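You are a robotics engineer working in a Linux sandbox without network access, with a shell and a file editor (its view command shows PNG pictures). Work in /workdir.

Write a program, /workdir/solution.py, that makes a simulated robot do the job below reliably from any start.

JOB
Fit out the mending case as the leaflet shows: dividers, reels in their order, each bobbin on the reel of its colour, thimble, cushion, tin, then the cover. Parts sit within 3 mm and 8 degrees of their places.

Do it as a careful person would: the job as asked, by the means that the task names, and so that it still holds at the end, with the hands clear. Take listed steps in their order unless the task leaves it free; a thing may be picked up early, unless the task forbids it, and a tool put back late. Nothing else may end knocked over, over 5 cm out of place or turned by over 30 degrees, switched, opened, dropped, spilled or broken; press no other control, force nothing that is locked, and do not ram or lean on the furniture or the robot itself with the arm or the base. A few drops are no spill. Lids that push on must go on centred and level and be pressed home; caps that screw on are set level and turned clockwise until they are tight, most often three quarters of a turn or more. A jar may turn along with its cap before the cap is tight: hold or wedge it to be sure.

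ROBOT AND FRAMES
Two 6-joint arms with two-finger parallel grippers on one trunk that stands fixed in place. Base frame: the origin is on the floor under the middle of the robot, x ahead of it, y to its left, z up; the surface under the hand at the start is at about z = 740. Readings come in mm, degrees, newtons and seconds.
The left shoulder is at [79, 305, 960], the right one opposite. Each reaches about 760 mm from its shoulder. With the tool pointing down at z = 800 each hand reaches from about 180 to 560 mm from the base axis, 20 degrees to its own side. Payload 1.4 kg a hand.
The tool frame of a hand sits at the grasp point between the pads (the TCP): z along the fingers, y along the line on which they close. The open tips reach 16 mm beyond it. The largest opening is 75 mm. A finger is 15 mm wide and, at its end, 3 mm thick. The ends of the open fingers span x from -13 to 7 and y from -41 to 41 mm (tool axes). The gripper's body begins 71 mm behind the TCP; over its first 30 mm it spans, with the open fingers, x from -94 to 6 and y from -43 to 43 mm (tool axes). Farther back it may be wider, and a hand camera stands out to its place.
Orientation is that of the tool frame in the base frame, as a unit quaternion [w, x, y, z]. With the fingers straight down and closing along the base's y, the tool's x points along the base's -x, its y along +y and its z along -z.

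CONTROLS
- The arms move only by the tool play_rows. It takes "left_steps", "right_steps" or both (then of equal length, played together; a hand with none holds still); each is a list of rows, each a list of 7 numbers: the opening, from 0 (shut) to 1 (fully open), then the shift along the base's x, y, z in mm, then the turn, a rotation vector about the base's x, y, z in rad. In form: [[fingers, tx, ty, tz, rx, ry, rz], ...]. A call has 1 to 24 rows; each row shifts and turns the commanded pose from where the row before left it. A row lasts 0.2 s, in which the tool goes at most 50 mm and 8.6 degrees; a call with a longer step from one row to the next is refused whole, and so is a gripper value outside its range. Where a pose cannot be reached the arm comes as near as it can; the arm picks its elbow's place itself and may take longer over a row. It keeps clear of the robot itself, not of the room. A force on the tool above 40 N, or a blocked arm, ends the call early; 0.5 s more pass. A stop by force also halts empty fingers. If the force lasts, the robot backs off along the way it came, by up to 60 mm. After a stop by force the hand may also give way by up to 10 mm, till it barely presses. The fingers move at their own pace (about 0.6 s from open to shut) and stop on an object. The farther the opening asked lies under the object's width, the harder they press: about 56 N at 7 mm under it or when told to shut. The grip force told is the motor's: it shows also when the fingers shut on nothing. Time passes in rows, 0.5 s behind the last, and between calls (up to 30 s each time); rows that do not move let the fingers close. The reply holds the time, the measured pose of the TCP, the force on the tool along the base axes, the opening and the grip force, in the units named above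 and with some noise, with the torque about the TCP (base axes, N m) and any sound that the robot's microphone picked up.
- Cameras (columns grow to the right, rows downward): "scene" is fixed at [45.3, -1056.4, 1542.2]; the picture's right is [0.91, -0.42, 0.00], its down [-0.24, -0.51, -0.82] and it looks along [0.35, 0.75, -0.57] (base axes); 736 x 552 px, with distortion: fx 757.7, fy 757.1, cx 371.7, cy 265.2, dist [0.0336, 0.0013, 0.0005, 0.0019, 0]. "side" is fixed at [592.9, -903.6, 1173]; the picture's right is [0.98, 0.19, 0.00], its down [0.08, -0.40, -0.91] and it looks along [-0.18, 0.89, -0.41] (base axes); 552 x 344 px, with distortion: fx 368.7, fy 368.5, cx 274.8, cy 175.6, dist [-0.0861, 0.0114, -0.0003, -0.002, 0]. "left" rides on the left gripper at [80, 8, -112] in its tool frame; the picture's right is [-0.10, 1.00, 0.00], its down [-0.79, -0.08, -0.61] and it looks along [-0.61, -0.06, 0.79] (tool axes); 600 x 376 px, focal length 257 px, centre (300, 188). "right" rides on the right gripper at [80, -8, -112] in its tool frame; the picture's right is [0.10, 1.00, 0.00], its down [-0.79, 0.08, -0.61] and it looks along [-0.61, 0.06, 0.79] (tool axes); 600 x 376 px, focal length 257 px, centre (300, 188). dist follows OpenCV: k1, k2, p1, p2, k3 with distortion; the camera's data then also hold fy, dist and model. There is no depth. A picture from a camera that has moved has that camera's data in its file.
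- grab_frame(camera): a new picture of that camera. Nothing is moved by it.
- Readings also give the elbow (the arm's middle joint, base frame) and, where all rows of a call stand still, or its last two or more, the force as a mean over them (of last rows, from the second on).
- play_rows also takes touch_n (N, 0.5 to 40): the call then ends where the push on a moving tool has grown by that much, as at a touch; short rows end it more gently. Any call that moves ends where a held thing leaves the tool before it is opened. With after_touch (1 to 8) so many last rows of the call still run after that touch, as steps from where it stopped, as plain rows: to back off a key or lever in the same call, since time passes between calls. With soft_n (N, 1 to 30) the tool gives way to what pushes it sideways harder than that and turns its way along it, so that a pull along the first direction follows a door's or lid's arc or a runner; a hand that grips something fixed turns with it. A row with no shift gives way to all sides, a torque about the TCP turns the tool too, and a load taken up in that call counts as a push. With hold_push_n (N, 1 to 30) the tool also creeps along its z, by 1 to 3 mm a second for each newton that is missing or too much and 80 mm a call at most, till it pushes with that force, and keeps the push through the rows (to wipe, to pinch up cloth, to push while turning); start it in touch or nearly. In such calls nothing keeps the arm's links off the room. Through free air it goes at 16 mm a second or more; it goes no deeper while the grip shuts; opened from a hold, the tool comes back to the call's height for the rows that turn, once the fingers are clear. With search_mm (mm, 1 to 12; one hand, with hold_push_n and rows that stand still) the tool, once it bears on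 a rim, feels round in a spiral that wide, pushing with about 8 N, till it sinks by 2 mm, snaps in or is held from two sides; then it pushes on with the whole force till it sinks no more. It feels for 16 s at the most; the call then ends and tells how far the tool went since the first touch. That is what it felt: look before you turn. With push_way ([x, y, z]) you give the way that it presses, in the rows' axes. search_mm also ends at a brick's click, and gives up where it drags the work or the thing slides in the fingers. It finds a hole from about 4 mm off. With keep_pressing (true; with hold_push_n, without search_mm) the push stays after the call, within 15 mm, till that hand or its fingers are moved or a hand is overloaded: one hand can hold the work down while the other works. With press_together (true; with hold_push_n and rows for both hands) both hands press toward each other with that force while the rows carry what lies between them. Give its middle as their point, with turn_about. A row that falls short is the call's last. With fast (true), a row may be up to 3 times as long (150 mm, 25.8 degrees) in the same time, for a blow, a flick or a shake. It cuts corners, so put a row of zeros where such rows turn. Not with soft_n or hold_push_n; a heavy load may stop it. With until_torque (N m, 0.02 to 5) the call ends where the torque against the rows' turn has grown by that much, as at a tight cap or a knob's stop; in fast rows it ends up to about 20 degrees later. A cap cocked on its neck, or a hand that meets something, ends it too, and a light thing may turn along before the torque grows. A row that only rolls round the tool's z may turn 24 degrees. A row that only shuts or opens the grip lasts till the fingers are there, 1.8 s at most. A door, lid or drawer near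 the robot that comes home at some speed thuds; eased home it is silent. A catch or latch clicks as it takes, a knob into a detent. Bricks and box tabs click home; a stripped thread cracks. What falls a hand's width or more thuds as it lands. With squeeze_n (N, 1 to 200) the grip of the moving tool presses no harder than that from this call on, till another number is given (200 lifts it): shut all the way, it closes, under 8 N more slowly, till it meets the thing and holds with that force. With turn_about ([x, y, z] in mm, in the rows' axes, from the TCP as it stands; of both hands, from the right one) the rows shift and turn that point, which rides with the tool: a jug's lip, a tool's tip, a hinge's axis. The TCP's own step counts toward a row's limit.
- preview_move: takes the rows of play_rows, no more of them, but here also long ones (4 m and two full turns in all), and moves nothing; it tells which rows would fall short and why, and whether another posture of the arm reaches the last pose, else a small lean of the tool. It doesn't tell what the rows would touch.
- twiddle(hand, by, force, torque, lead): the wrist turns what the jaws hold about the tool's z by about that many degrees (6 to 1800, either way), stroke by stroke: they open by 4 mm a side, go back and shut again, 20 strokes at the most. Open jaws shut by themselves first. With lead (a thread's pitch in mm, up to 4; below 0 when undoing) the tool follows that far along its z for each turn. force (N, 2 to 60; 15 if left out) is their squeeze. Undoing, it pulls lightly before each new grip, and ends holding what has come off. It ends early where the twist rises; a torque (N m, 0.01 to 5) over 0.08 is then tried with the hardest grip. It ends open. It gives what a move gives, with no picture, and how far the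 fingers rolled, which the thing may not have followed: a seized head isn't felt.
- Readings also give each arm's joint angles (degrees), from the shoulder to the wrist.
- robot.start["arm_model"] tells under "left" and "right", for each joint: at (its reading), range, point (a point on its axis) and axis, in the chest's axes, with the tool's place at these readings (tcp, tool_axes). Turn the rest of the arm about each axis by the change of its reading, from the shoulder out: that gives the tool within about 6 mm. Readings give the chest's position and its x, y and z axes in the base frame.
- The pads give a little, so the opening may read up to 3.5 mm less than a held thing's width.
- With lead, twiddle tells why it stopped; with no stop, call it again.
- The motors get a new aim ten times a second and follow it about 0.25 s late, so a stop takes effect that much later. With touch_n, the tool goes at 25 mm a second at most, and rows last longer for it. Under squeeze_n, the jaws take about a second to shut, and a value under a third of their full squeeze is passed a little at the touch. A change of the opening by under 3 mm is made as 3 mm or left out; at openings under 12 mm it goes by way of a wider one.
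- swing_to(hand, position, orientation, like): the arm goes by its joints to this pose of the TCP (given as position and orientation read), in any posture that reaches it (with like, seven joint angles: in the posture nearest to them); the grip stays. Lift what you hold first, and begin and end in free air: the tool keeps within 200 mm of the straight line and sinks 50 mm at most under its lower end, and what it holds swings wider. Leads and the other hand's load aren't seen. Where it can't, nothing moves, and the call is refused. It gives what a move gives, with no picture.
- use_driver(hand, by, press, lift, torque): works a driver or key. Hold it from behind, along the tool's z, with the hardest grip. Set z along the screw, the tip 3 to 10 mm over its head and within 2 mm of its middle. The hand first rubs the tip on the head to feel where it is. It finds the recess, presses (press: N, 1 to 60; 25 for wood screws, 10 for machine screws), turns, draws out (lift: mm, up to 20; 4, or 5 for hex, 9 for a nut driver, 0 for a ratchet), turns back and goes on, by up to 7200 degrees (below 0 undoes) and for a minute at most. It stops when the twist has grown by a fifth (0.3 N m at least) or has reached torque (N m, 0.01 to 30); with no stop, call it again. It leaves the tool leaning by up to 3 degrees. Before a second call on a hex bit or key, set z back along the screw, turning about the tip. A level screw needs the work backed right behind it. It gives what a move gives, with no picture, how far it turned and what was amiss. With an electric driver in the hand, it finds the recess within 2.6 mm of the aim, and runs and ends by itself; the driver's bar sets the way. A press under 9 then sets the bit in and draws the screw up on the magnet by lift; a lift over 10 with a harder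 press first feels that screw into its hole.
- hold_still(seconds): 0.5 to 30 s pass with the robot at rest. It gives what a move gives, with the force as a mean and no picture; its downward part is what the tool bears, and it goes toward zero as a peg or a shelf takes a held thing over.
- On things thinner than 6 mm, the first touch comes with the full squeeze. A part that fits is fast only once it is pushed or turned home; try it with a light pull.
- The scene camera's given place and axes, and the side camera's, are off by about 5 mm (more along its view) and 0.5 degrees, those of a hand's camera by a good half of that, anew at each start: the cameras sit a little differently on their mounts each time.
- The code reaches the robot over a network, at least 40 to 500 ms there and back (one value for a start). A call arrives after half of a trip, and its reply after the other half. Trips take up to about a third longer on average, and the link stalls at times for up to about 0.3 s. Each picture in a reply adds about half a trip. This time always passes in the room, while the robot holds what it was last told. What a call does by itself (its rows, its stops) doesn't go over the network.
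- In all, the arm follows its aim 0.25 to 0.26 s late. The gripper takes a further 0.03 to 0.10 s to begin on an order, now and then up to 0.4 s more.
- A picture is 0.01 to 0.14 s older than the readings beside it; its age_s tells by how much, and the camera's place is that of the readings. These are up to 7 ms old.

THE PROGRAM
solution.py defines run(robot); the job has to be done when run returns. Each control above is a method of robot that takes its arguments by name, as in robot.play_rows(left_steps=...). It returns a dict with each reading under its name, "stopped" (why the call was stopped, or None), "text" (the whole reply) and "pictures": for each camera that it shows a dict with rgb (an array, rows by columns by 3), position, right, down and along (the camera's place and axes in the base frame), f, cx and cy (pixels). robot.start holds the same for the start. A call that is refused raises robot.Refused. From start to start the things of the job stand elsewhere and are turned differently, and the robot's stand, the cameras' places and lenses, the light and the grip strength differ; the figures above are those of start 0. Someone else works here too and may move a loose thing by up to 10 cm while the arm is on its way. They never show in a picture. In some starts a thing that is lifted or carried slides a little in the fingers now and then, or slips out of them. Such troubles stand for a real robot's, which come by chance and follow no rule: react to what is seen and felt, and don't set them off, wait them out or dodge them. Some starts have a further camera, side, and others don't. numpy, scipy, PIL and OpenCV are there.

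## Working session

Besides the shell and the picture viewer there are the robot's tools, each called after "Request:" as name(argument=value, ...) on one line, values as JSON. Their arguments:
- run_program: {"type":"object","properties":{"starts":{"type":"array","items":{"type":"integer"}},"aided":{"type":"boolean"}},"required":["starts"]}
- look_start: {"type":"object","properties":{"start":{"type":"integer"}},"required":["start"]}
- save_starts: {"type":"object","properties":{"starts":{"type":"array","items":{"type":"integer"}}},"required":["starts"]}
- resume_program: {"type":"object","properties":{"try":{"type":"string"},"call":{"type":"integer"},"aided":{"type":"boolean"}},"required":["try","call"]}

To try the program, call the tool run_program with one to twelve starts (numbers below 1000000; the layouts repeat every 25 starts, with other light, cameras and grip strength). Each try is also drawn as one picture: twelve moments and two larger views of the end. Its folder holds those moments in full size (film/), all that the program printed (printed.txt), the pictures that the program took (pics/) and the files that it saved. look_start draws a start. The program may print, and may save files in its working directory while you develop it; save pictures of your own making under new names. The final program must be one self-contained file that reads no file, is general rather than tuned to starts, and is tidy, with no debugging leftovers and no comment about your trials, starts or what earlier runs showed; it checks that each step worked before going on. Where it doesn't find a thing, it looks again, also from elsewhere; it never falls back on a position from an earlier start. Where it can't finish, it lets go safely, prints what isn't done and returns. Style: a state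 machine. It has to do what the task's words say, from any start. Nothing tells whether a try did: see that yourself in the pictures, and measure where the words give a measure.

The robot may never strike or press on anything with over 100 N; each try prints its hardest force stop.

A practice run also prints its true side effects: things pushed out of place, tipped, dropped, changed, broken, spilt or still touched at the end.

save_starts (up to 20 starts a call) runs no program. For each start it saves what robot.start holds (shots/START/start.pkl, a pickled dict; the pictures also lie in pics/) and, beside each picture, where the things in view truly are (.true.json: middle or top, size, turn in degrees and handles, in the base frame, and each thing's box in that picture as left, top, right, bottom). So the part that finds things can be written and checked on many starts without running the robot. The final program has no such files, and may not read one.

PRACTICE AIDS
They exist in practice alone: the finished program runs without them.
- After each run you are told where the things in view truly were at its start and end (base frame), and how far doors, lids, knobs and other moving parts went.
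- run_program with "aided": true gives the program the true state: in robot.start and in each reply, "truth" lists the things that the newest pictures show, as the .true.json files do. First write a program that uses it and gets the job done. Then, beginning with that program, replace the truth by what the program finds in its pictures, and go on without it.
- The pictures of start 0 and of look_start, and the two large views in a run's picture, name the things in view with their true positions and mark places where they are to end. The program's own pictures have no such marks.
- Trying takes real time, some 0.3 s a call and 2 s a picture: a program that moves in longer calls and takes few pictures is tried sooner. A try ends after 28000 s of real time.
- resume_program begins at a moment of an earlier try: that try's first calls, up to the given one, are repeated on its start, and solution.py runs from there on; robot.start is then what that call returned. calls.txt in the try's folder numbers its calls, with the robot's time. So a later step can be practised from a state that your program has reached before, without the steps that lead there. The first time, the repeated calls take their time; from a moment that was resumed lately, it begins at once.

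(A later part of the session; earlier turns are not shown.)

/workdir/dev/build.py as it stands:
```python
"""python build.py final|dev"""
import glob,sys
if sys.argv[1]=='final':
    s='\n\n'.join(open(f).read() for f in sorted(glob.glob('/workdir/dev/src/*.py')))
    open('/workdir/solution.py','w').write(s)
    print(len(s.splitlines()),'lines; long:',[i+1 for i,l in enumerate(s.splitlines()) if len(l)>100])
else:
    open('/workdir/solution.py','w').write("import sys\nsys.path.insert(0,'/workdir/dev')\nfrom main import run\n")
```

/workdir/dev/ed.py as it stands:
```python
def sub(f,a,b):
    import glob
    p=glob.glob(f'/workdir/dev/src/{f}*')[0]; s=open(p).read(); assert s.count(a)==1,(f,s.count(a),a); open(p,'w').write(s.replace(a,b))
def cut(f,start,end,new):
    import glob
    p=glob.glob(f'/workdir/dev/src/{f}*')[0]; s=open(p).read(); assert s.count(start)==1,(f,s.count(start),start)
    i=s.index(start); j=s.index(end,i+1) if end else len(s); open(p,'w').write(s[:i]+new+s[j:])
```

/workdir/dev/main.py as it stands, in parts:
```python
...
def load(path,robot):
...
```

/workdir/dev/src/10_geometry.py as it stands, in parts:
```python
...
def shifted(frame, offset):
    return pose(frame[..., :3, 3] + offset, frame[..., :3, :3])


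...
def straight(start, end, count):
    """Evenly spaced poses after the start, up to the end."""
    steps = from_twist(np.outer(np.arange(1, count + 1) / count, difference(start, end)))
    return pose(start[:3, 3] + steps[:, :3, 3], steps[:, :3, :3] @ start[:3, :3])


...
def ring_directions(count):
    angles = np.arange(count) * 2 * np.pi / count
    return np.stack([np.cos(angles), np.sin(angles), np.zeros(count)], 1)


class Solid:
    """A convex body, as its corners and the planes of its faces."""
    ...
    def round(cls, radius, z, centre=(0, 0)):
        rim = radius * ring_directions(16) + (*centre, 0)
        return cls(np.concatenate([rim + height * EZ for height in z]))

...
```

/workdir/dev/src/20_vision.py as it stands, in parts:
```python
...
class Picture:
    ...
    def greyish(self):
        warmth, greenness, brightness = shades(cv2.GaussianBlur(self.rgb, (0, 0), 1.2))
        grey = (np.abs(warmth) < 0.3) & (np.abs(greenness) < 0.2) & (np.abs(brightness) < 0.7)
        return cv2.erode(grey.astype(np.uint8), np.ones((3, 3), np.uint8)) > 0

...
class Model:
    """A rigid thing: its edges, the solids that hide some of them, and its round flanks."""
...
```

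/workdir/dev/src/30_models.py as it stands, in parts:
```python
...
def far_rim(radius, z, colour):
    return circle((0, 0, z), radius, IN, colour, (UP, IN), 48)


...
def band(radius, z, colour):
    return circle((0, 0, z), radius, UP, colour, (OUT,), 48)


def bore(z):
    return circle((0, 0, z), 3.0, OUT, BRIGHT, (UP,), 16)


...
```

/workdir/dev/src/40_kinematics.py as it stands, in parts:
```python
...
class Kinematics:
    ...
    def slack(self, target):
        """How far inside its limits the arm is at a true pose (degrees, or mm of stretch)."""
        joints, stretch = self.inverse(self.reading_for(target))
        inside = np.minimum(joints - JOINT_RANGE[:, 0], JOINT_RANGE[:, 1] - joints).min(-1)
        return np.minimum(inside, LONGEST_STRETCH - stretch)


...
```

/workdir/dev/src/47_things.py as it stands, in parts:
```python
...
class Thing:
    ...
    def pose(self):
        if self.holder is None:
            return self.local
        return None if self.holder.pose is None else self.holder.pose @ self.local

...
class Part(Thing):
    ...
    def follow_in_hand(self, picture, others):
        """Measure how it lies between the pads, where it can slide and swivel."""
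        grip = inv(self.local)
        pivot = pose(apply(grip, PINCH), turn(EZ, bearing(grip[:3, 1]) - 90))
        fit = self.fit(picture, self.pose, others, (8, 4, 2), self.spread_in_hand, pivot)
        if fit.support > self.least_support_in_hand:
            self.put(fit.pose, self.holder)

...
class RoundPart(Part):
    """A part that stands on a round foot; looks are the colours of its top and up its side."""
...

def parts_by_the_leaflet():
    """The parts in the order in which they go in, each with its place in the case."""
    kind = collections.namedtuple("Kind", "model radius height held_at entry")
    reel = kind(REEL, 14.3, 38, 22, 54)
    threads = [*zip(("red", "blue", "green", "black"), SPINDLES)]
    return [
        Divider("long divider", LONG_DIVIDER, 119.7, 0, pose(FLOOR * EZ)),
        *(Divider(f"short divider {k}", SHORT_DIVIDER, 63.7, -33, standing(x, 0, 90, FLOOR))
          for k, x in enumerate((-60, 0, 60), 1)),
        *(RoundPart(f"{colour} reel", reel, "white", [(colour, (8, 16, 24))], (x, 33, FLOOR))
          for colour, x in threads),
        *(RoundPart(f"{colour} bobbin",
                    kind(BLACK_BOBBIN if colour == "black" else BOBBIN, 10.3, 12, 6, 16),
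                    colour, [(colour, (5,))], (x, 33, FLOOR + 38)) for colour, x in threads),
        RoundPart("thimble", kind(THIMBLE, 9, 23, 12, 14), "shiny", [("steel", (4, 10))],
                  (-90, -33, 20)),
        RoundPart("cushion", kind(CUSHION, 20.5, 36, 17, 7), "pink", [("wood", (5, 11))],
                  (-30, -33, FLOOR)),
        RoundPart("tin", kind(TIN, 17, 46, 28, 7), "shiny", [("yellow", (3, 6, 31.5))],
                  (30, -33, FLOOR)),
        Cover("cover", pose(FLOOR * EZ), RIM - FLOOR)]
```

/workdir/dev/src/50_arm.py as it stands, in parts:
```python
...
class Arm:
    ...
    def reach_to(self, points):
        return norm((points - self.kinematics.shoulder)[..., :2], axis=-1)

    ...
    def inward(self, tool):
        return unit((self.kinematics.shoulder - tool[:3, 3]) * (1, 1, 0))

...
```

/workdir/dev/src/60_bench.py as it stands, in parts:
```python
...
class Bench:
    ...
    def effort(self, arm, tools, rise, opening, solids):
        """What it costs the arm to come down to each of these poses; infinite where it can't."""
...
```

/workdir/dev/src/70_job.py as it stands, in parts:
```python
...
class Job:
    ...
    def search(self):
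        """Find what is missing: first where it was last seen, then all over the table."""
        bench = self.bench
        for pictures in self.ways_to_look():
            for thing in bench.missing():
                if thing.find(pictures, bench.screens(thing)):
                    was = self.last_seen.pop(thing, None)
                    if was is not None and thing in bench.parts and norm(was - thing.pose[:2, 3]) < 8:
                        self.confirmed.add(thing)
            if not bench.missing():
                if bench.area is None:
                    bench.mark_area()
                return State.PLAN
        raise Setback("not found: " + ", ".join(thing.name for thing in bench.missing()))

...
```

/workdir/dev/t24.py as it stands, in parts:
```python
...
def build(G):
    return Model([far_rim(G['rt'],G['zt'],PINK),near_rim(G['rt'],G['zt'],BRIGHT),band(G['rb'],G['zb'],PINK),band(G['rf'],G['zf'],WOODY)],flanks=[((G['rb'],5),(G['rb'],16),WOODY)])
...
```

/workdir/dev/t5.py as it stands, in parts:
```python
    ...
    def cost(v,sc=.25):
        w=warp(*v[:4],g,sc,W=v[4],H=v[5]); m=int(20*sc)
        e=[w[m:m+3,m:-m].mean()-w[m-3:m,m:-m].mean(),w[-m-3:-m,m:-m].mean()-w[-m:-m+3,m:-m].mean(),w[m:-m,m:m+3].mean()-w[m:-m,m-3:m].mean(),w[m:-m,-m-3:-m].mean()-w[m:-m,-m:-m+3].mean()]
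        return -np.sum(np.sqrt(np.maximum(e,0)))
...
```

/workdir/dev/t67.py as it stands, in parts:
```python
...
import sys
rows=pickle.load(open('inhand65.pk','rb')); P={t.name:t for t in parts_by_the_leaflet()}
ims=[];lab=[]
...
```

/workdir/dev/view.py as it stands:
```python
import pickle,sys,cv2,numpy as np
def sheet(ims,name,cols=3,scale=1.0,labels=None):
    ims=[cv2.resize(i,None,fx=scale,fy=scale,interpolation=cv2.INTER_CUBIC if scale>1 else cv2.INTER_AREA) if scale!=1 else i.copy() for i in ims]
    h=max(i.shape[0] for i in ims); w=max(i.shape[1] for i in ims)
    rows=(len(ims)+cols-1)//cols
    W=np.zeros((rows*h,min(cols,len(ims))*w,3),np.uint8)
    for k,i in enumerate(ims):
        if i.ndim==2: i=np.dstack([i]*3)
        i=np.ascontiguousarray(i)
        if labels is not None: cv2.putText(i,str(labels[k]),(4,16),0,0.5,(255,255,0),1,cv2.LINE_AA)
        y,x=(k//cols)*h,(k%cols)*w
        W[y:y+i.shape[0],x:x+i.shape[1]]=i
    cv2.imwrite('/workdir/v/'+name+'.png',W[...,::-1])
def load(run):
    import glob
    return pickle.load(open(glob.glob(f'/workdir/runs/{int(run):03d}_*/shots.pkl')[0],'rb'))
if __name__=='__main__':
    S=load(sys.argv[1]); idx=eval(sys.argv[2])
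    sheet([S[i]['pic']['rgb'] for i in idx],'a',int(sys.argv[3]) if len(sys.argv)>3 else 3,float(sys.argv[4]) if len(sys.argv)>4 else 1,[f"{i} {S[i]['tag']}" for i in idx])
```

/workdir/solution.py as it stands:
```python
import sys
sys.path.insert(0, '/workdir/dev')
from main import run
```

View /workdir/v/a.png

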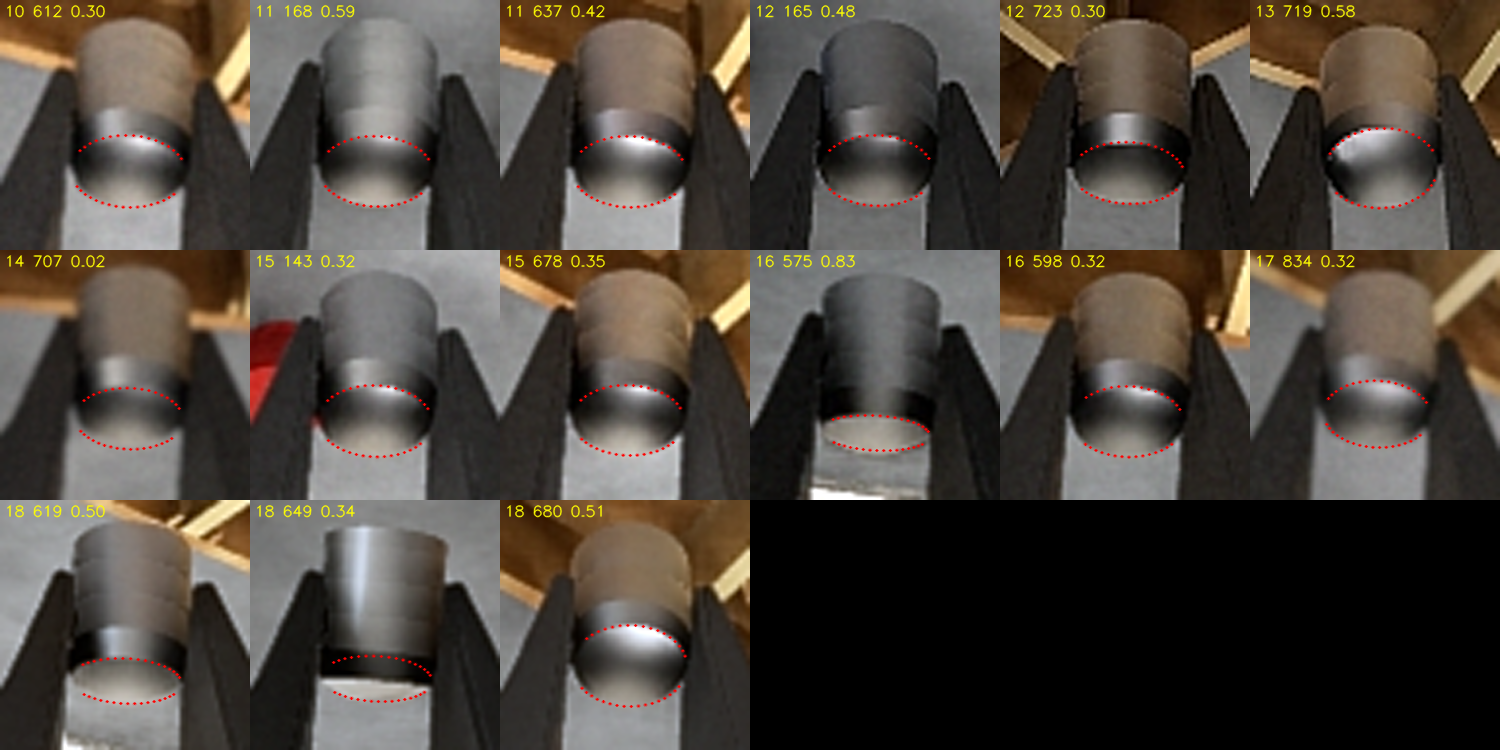

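```bash
cd /workdir/dev; python - <<'E'
from ed import *
sub('47','''        fit = self.fit(picture, self.pose, others, (8, 4, 2), self.spread_in_hand, pivot)
        if fit.support''','''        fit, *slid = (self.fit(picture, shifted(self.pose, -slide * EZ), others, (8, 4, 2),
                               self.spread_in_hand, pivot) for slide in (0, 5, 8))
        slid = max(slid, key=lambda other: other.support)
        fit = slid if slid.support > max(0.6, fit.support + 0.25) else fit
        if fit.support''')
E
cat > t66.py <<'E'
from lib import *
rows=pickle.load(open('inhand65.pk','rb')); P={t.name:t for t in parts_by_the_leaflet()}
class H: pass
for run,n,name,p,g,local,o in rows:
    p.rgb=p.rgb.astype(np.float32); p.smooth=cv2.GaussianBlur(p.rgb,(0,0),.6)
    part=P[name]; h=H(); h.pose=g@inv(local); part.put(g,h); part.follow_in_hand(p,o)
    d=part.pose[:3,3]-g[:3,3]
    if norm(d)>2.2: print(run,n,name,d.round(1))
E
python t66.py; python - <<'E'
import sys; sys.path.insert(0,'/workdir/dev')
import subprocess
print(subprocess.run('cd /workdir/dev; python build.py final',shell=True,capture_output=True,text=True).stdout)
E
awk 'length>100{print FILENAME": "FNR": "$0}' src/*.py
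```

```text
022_start17 775 black bobbin [-1.8 -0.5 -1.8]
024_start12 905 cover [ 0.1 -0.2 -7.9]
1894 lines; long: [168, 238, 289, 478, 493, 515, 756, 948, 1039, 1201, 1242, 1386, 1411, 1422, 1489, 1607, 1798]

src/10_geometry.py: 153:     cloud = np.einsum("nij,pj->npi", frames[:, :3, :3], points, optimize=True) + frames[:, None, :3, 3]
src/20_vision.py: 62:         red, green, _ = cv2.split(cv2.GaussianBlur(self.rgb * self.greyish[..., None], (0, 0), blur))
src/20_vision.py: 113:     """Rows of: point, step to the next, way into its own face, colour mix, two normals to be faced."""
src/30_models.py: 66: REEL = Model([far_rim(14.45, 38, BRIGHT), bore(38), band(14.3, 35, BRIGHT), band(13.4, 3.3, -BRIGHT)],
src/30_models.py: 81:     """The knob's edges count so many times; seen from low down they alone tell how far off it is."""
src/35_hand.py: 10:               Solid.round(50, (-280, -205), (-44, 0)), Solid.box((-10, 80), (-14, 14), (-130, -114)),
src/47_things.py: 8:     """Tool poses that pinch at the places (x, y, z, yaw), with the fingertips no lower than that."""
src/47_things.py: 200:     """It runs along its x, away from the camera, and may swivel between the pads when it catches."""
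src/47_things.py: 291:                       *((colour, True, 0.95 * radius, z, (-35, 0, 35)) for colour, z in side_colours)]
src/50_arm.py: 110:         """Go to the target until the joints' friction leaves these points of the tool near enough."""
src/50_arm.py: 151:         detours = np.array([*(shifted(tool, 60 * EZ + pull * self.inward(tool)) for pull in (120, 240)
src/60_bench.py: 94:             cost[able] = np.where(room > 1.2, 5 * (9 - room) + np.maximum(20 - slack[able], 0) ** 2 / 8
src/60_bench.py: 119:                 leave = self.effort(arm, places, part.approach if seating else HOVER, part.release, there)
src/60_bench.py: 130:         x, y, yaw = np.array([*itertools.product(range(240, 760, 20), range(-560, 561, 20), yaws)]).T
src/60_bench.py: 197:             trials = stations[k] @ pose(np.array([(0, 0, 0)] if k == 0 else 12 * ring_directions(4)))
src/70_job.py: 86:                     if was is not None and thing in bench.parts and norm(was - thing.pose[:2, 3]) < 8:
src/70_job.py: 277:             arm = min(self.arms, key=lambda arm: arm.reach_to(np.r_[place, 0]) + 150 * bool(arm.load))
```

```bash
cd /workdir/dev; python - <<'E'
from ed import *
sub('10','''    cloud = np.einsum("nij,pj->npi", frames[:, :3, :3], points, optimize=True) + frames[:, None, :3, 3]
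''','''    cloud = np.einsum("nij,pj->npi", frames[:, :3, :3], points, optimize=True)
    cloud += frames[:, None, :3, 3]
''')
sub('20','''        red, green, _ = cv2.split(cv2.GaussianBlur(self.rgb * self.greyish[..., None], (0, 0), blur))
''','''        greyish = self.rgb * self.greyish[..., None]
        red, green, _ = cv2.split(cv2.GaussianBlur(greyish, (0, 0), blur))
''')
sub('20','"""Rows of: point, step to the next, way into its own face, colour mix, two normals to be faced."""','"""Rows of: point, step to the next, way into its face, colour mix, two normals to be faced."""')
sub('30','''REEL = Model([far_rim(14.45, 38, BRIGHT), bore(38), band(14.3, 35, BRIGHT), band(13.4, 3.3, -BRIGHT)],
             flanks=[((13.4, 4), (13.4, 26), ANY_CHANGE)])''','''REEL = Model([far_rim(14.45, 38, BRIGHT), bore(38), band(14.3, 35, BRIGHT),
              band(13.4, 3.3, -BRIGHT)], flanks=[((13.4, 4), (13.4, 26), ANY_CHANGE)])''')
sub('30','"""The knob\'s edges count so many times; seen from low down they alone tell how far off it is."""','"""The knob\'s edges count so many times; from low down they alone tell how far off it is."""')
sub('35','''              Solid.round(50, (-280, -205), (-44, 0)), Solid.box((-10, 80), (-14, 14), (-130, -114)),
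''','''              Solid.round(50, (-280, -205), (-44, 0)),
              Solid.box((-10, 80), (-14, 14), (-130, -114)),
''')
sub('47','"""Tool poses that pinch at the places (x, y, z, yaw), with the fingertips no lower than that."""','"""Tool poses that pinch at the places (x, y, z, yaw), with the tips no lower than that."""')
sub('47','"""It runs along its x, away from the camera, and may swivel between the pads when it catches."""','"""It runs along its x, away from the camera, and may swivel in the pads when it catches."""')
sub('47','''                      *((colour, True, 0.95 * radius, z, (-35, 0, 35)) for colour, z in side_colours)]''','''                      *((colour, True, 0.95 * radius, heights, (-35, 0, 35))
                        for colour, heights in side_colours)]''')
sub('50','"""Go to the target until the joints\' friction leaves these points of the tool near enough."""','"""Go to the target until the joints\' friction leaves these tool points near enough."""')
sub('50','''        detours = np.array([*(shifted(tool, 60 * EZ + pull * self.inward(tool)) for pull in (120, 240)
                              for tool in (start, *straight(start, end, 2))),''','''        detours = np.array([*(shifted(tool, 60 * EZ + pull * self.inward(tool))
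                              for pull in (120, 240) for tool in (start, *straight(start, end, 2))),''')
sub('60','''            cost[able] = np.where(room > 1.2, 5 * (9 - room) + np.maximum(20 - slack[able], 0) ** 2 / 8
                                  + 0.1 * np.abs(roll), np.inf)
''','''            tight = 5 * (9 - room) + np.maximum(20 - slack[able], 0) ** 2 / 8
            cost[able] = np.where(room > 1.2, tight + 0.1 * np.abs(roll), np.inf)
''')
sub('60','''                leave = self.effort(arm, places, part.approach if seating else HOVER, part.release, there)
''','''                rise = part.approach if seating else HOVER
                leave = self.effort(arm, places, rise, part.release, there)
''')
sub('60','''        x, y, yaw = np.array([*itertools.product(range(240, 760, 20), range(-560, 561, 20), yaws)]).T
''','''        x, y, yaw = np.transpose([*itertools.product(range(240, 760, 20), range(-560, 561, 20),
                                                     yaws)])
''')
sub('60','''            trials = stations[k] @ pose(np.array([(0, 0, 0)] if k == 0 else 12 * ring_directions(4)))
''','''            trials = stations[k] @ pose(np.zeros((1, 3)) if k == 0 else 12 * ring_directions(4))
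''')
sub('70','''                    was = self.last_seen.pop(thing, None)
                    if was is not None and thing in bench.parts and norm(was - thing.pose[:2, 3]) < 8:
''','''                    was = self.last_seen.pop(thing, np.inf)
                    if thing in bench.parts and norm(was - thing.pose[:2, 3]) < 8:
''')
sub('70','''            arm = min(self.arms, key=lambda arm: arm.reach_to(np.r_[place, 0]) + 150 * bool(arm.load))
''','''            point = np.r_[place, TABLE]
            arm = min(self.arms, key=lambda arm: arm.reach_to(point) + 150 * bool(arm.load))
''')
E
python build.py final; python -c "import sys; sys.path.insert(0,'/workdir'); import solution"
```

```text
1901 lines; long: []
```

Request:
run_program(starts=[19,25])

```text
start 19: the program ran to its end; ended at 1020 s after 883 calls; force stops 0; side effects: none; picture: runs/025_start19/film.png
truly, at the start (base frame, mm): mending case middle [607.0, 112.0, 771.0], turned 19.0 degrees; long divider middle [520.0, 421.0, 758.0], turned -95.0 degrees; short divider middle [401.0, 431.0, 758.0], turned -95.0 degrees; short divider middle [440.0, 428.0, 758.0], turned -95.0 degrees; short divider middle [480.0, 425.0, 758.0], turned -95.0 degrees; red cotton reel middle [416.0, -153.0, 759.0], turned 149.0 degrees; red bobbin middle [624.0, -54.0, 746.0], turned 179.0 degrees; blue cotton reel middle [731.0, -104.0, 759.0], turned -22.0 degrees; blue bobbin middle [613.0, -306.0, 746.0], turned -11.0 degrees; green cotton reel middle [401.0, -211.0, 759.0], turned -151.0 degrees; green bobbin middle [663.0, -193.0, 746.0], turned 42.0 degrees; black cotton reel middle [360.0, -304.0, 759.0], turned 109.0 degrees; black bobbin middle [495.0, -290.0, 746.0], turned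 8.0 degrees; thimble middle [426.0, 269.0, 751.0], turned 9.0 degrees; pin cushion middle [414.0, 135.0, 760.0], turned 18.0 degrees; button tin middle [501.0, -121.0, 763.0], turned -113.0 degrees
truly, at the end (base frame, mm): mending case middle [496.0, 39.0, 771.0], turned 19.0 degrees; long divider middle [496.0, 39.0, 760.0], turned -161.0 degrees; short divider middle [553.0, 58.0, 760.0], turned 109.0 degrees; short divider middle [496.0, 39.0, 760.0], turned 109.0 degrees; short divider middle [439.0, 20.0, 760.0], turned 108.0 degrees; red cotton reel middle [400.0, 42.0, 767.0], turned 153.0 degrees; red bobbin middle [400.0, 41.0, 792.0], turned -131.0 degrees; blue cotton reel middle [457.0, 61.0, 767.0], turned -1.0 degrees; blue bobbin middle [457.0, 61.0, 792.0], turned 29.0 degrees; green cotton reel middle [515.0, 80.0, 767.0], turned -96.0 degrees; green bobbin middle [514.0, 80.0, 792.0], turned 93.0 degrees; black cotton reel middle [571.0, 99.0, 767.0], turned -168.0 degrees; black bobbin middle [571.0, 99.0, 792.0], turned 73.0 degrees; thimble middle [421.0, -20.0, 772.0], turned -29.0 degrees; pin cushion middle [479.0, -2.0, 768.0], turned 38.0 degrees; button tin middle [535.0, 18.0, 771.0], turned -78.0 degrees
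in place: long divider
in place: short divider 1
in place: short divider 2
in place: short divider 3
in place: red reel
SET_DOWN: the blue reel is not where it was
in place: blue reel
in place: green reel
PICK: the black reel is not where it was
in place: black reel
in place: red bobbin
in place: blue bobbin
in place: green bobbin
PICK: the black bobbin is not where it was
in place: black bobbin
in place: thimble
in place: cushion
in place: tin
in place: cover
the case is fitted out

start 25: the program ran to its end; ended at 1830 s after 1330 calls; force stops 0; side effects: none; picture: runs/025_start25/film.png
truly, at the start (base frame, mm): mending case middle [566.0, -50.0, 771.0], turned 179.0 degrees; long divider middle [477.0, 299.0, 758.0], turned -75.0 degrees; short divider middle [361.0, 268.0, 758.0], turned -75.0 degrees; short divider middle [400.0, 278.0, 758.0], turned -75.0 degrees; short divider middle [438.0, 288.0, 758.0], turned -75.0 degrees; red cotton reel middle [512.0, -197.0, 759.0], turned -4.0 degrees; red bobbin middle [376.0, -408.0, 746.0], turned -168.0 degrees; blue cotton reel middle [404.0, -191.0, 759.0], turned -91.0 degrees; blue bobbin middle [685.0, -167.0, 746.0], turned -36.0 degrees; green cotton reel middle [616.0, -411.0, 759.0], turned -46.0 degrees; green bobbin middle [365.0, -265.0, 746.0], turned -102.0 degrees; black cotton reel middle [428.0, -440.0, 759.0], turned 178.0 degrees; black bobbin middle [532.0, -447.0, 746.0], turned 144.0 degrees; thimble middle [354.0, 16.0, 751.0], turned -10.0 degrees; pin cushion middle [514.0, -289.0, 760.0], turned 148.0 degrees; button tin middle [658.0, -272.0, 763.0], turned -113.0 degrees
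truly, at the end (base frame, mm): mending case middle [463.0, -22.0, 771.0], turned 179.0 degrees; long divider middle [463.0, -22.0, 760.0], turned -1.0 degrees; short divider middle [403.0, -21.0, 760.0], turned -91.0 degrees; short divider middle [463.0, -22.0, 760.0], turned -91.0 degrees; short divider middle [523.0, -22.0, 760.0], turned 89.0 degrees; red cotton reel middle [553.0, -56.0, 767.0], turned 9.0 degrees; red bobbin middle [553.0, -56.0, 792.0], turned -125.0 degrees; blue cotton reel middle [492.0, -55.0, 767.0], turned -77.0 degrees; blue bobbin middle [493.0, -55.0, 792.0], turned -22.0 degrees; green cotton reel middle [433.0, -54.0, 767.0], turned -32.0 degrees; green bobbin middle [433.0, -54.0, 792.0], turned -73.0 degrees; black cotton reel middle [373.0, -54.0, 767.0], turned -136.0 degrees; black bobbin middle [373.0, -53.0, 792.0], turned -157.0 degrees; thimble middle [534.0, 120.0, 749.0], turned 75.0 degrees; pin cushion middle [514.0, -289.0, 760.0], turned 148.0 degrees; button tin middle [658.0, -272.0, 763.0], turned -113.0 degrees
in place: long divider
SEAT: the short divider 1 does not go in
in place: short divider 1
in place: short divider 2
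in place: short divider 3
in place: red reel
in place: blue reel
in place: green reel
in place: black reel
in place: red bobbin
in place: blue bobbin
in place: green bobbin
in place: black bobbin
SEAT: the thimble does not go in
SET_DOWN: the thimble is not where it was
PICK: the thimble is not where it was
SEAT: the thimble does not go in
SET_DOWN: the thimble is not where it was
SEAT: the thimble does not go in
SET_DOWN: the thimble is not where it was
SEAT: the thimble does not go in
SET_DOWN: the thimble is not where it was
SEAT: the thimble does not go in
SET_DOWN: the thimble is not where it was
not done: thimble, cushion, tin, cover
```

```bash
cd /workdir/runs/025_start25; ls; ls pics | wc -l; ls pics | tail -4; sed -n '660,700p' calls.txt | cut -c1-200; cat pics/$(ls pics | grep json | tail -1)
```

```text
calls.txt
film
film.png
pics
printed.txt
solution.py
710
993_left.json
993_left.png
996_left.json
996_left.png
660 929.0 s hold_still
661 929.4 s grab_frame
662 931.5 s play_rows
663 932.9 s hold_still
664 933.3 s grab_frame
665 934.8 s play_rows
666 936.0 s play_rows
667 937.5 s hold_still
668 937.9 s grab_frame
669 939.8 s play_rows
670 941.1 s play_rows
671 942.5 s hold_still
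672 942.9 s grab_frame
673 945.0 s play_rows
674 946.8 s play_rows
675 948.5 s play_rows
676 949.9 s hold_still
677 950.3 s grab_frame
678 951.8 s play_rows
679 953.4 s play_rows
680 954.7 s play_rows
681 956.2 s play_rows
682 957.7 s play_rows
683 959.1 s hold_still
684 959.5 s grab_frame
685 961.2 s play_rows
686 962.8 s play_rows
687 964.2 s hold_still
688 964.6 s grab_frame
689 967.1 s play_rows
690 968.5 s hold_still
691 968.9 s grab_frame
692 971.0 s play_rows
693 972.3 s hold_still
694 972.7 s grab_frame
695 974.7 s play_rows
696 976.1 s hold_still
697 976.5 s grab_frame
698 978.5 s play_rows
699 979.9 s hold_still
700 980.2 s grab_frame
{"position": [420.9, 158.7, 848.9], "right": [0.5655, 0.8219, 0.069], "down": [0.3148, -0.2924, 0.903], "along": [0.7623, -0.489, -0.4241], "f": 256.8, "cx": 300.0, "cy": 188.0, "age_s": 0.029}
```

View /workdir/runs/025_start25/film.png

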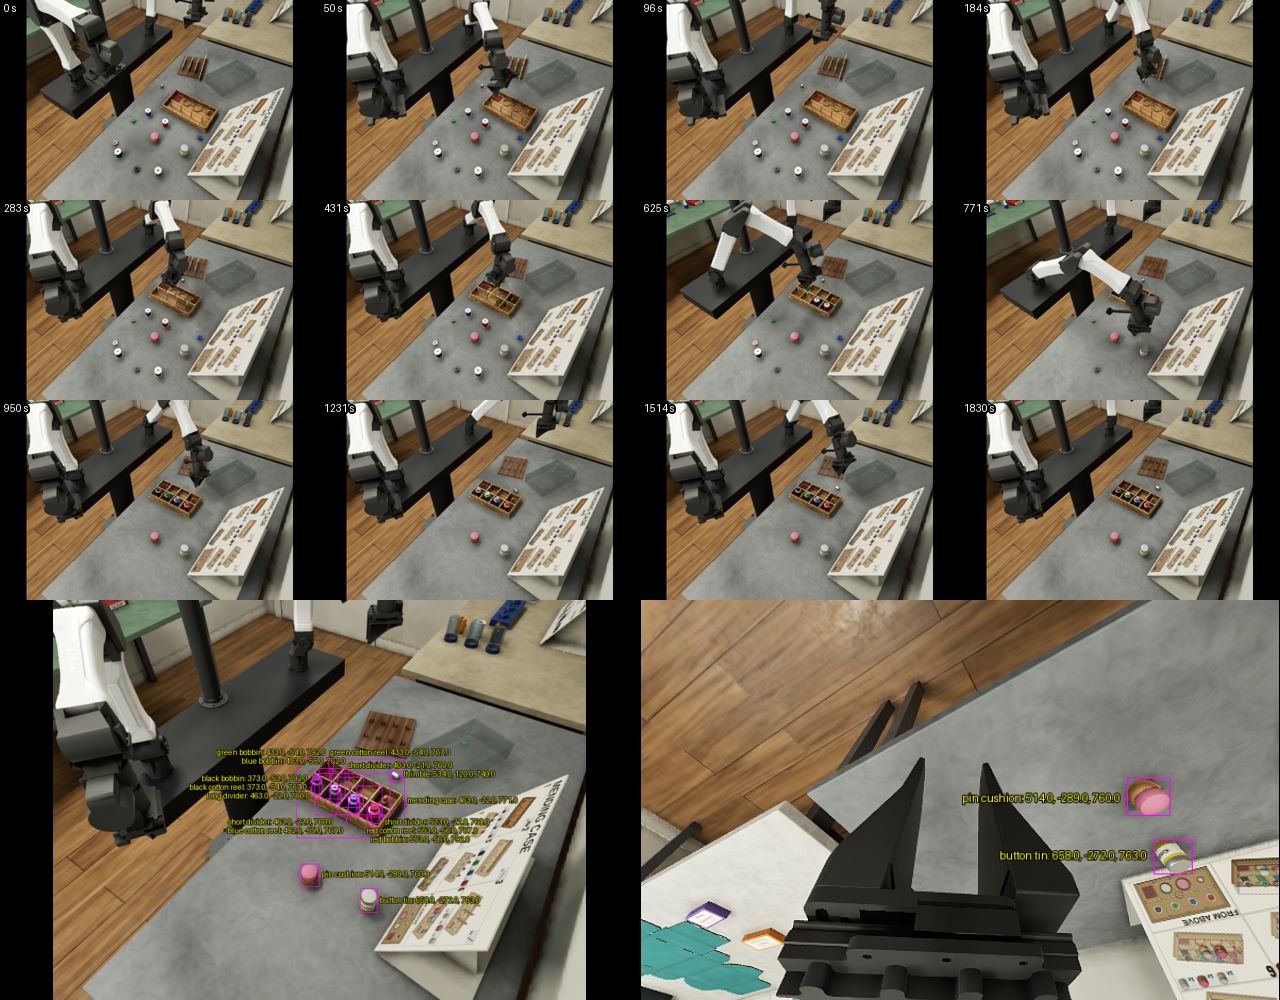

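```bash
cd /workdir/dev; cat > pq.py <<'E'
"""pq.py rundir from to cols scale box : sheet of the run's own pics"""
import sys,glob,os,cv2
from view import sheet
d,a,b,cols,scale=sys.argv[1],int(sys.argv[2]),int(sys.argv[3]),int(sys.argv[4]),float(sys.argv[5]); x0,y0,x1,y1=eval(sys.argv[6])
fs=sorted((int(os.path.basename(f).split('_')[0]),f) for f in glob.glob(f'/workdir/runs/{d}/pics/*.png'))
fs=[(n,f) for n,f in fs if a<=n<=b]
sheet([cv2.imread(f)[y0:y1,x0:x1,::-1] for n,f in fs],'a',cols,scale,[str(n) for n,f in fs])
E
python pq.py 025_start25 655 745 6 1.55 220,60,380,210
```

```text
(no output)
```

View /workdir/v/a.png

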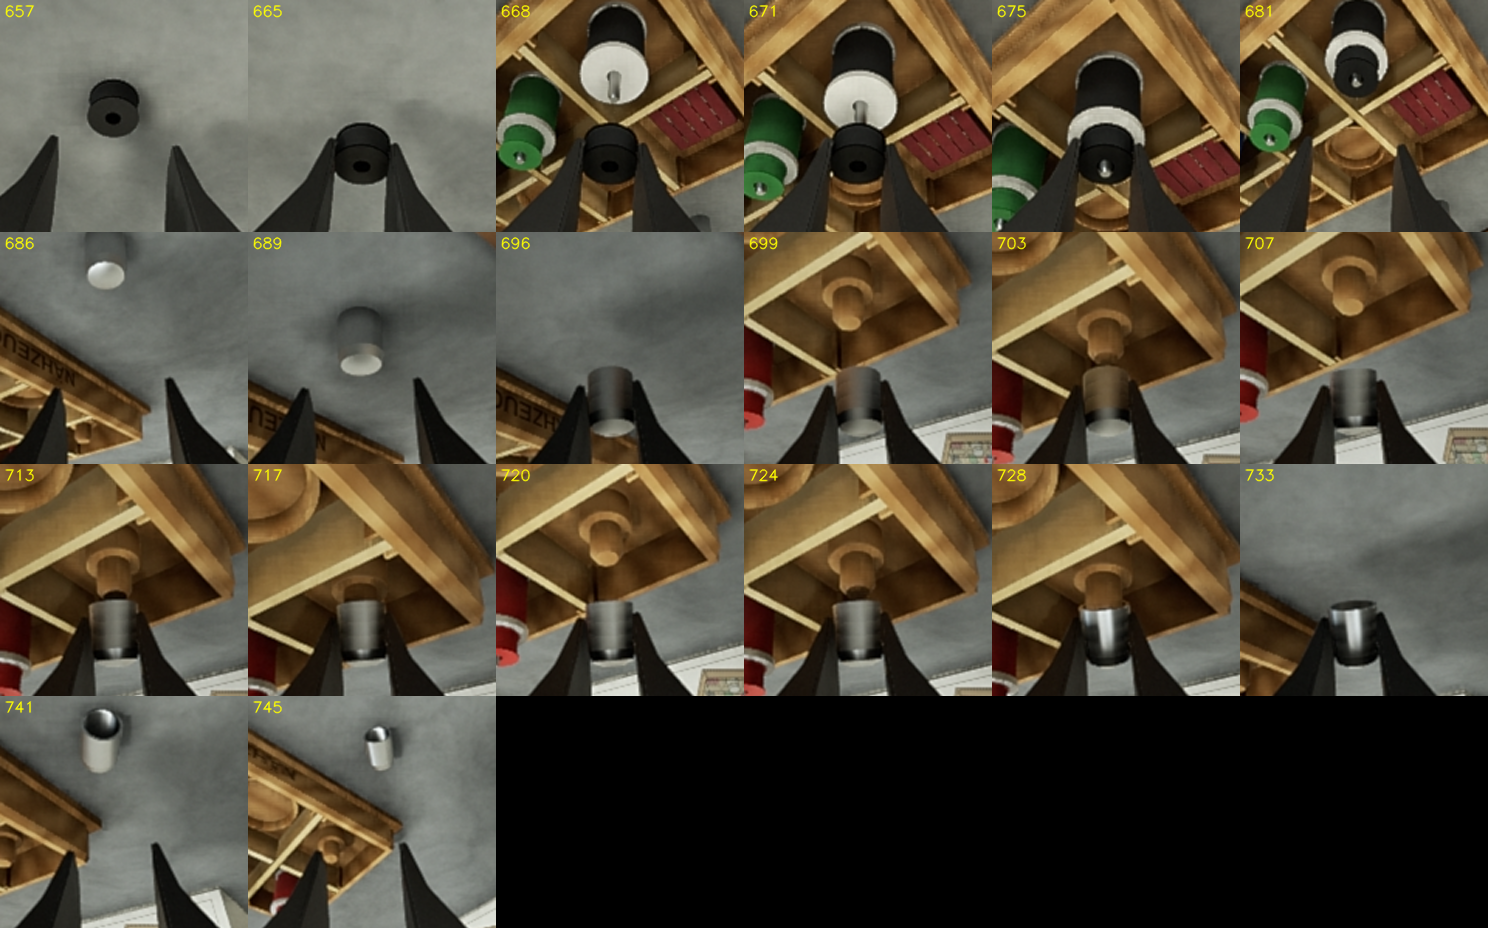

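```bash
cd /workdir/dev; python - <<'E'
from ed import *
sub('47','''def parts_by_the_leaflet():''','''class Thimble(RoundPart):
    """It is smooth and swivels in the pads when it catches."""

    squeeze, tries_per_grip = 200, 1


def parts_by_the_leaflet():''')
sub('47','''        RoundPart("thimble", kind(THIMBLE, 9, 23, 12, 14), "shiny", [("steel", (4, 10))],
                  (-90, -33, 20)),''','''        Thimble("thimble", kind(THIMBLE, 9, 23, 12, 14), "shiny", [("steel", (4, 10))],
                (-90, -33, 20)),''')
E
echo '{"until":"job.link.readings[\"time\"]>1700 or sum(job.setbacks.values())>9"}' > cfg.json; python build.py dev; cp /workdir/runs/025_start25/solution.py /workdir/dev/old/solution_025.py
```

```text
(no output)
```

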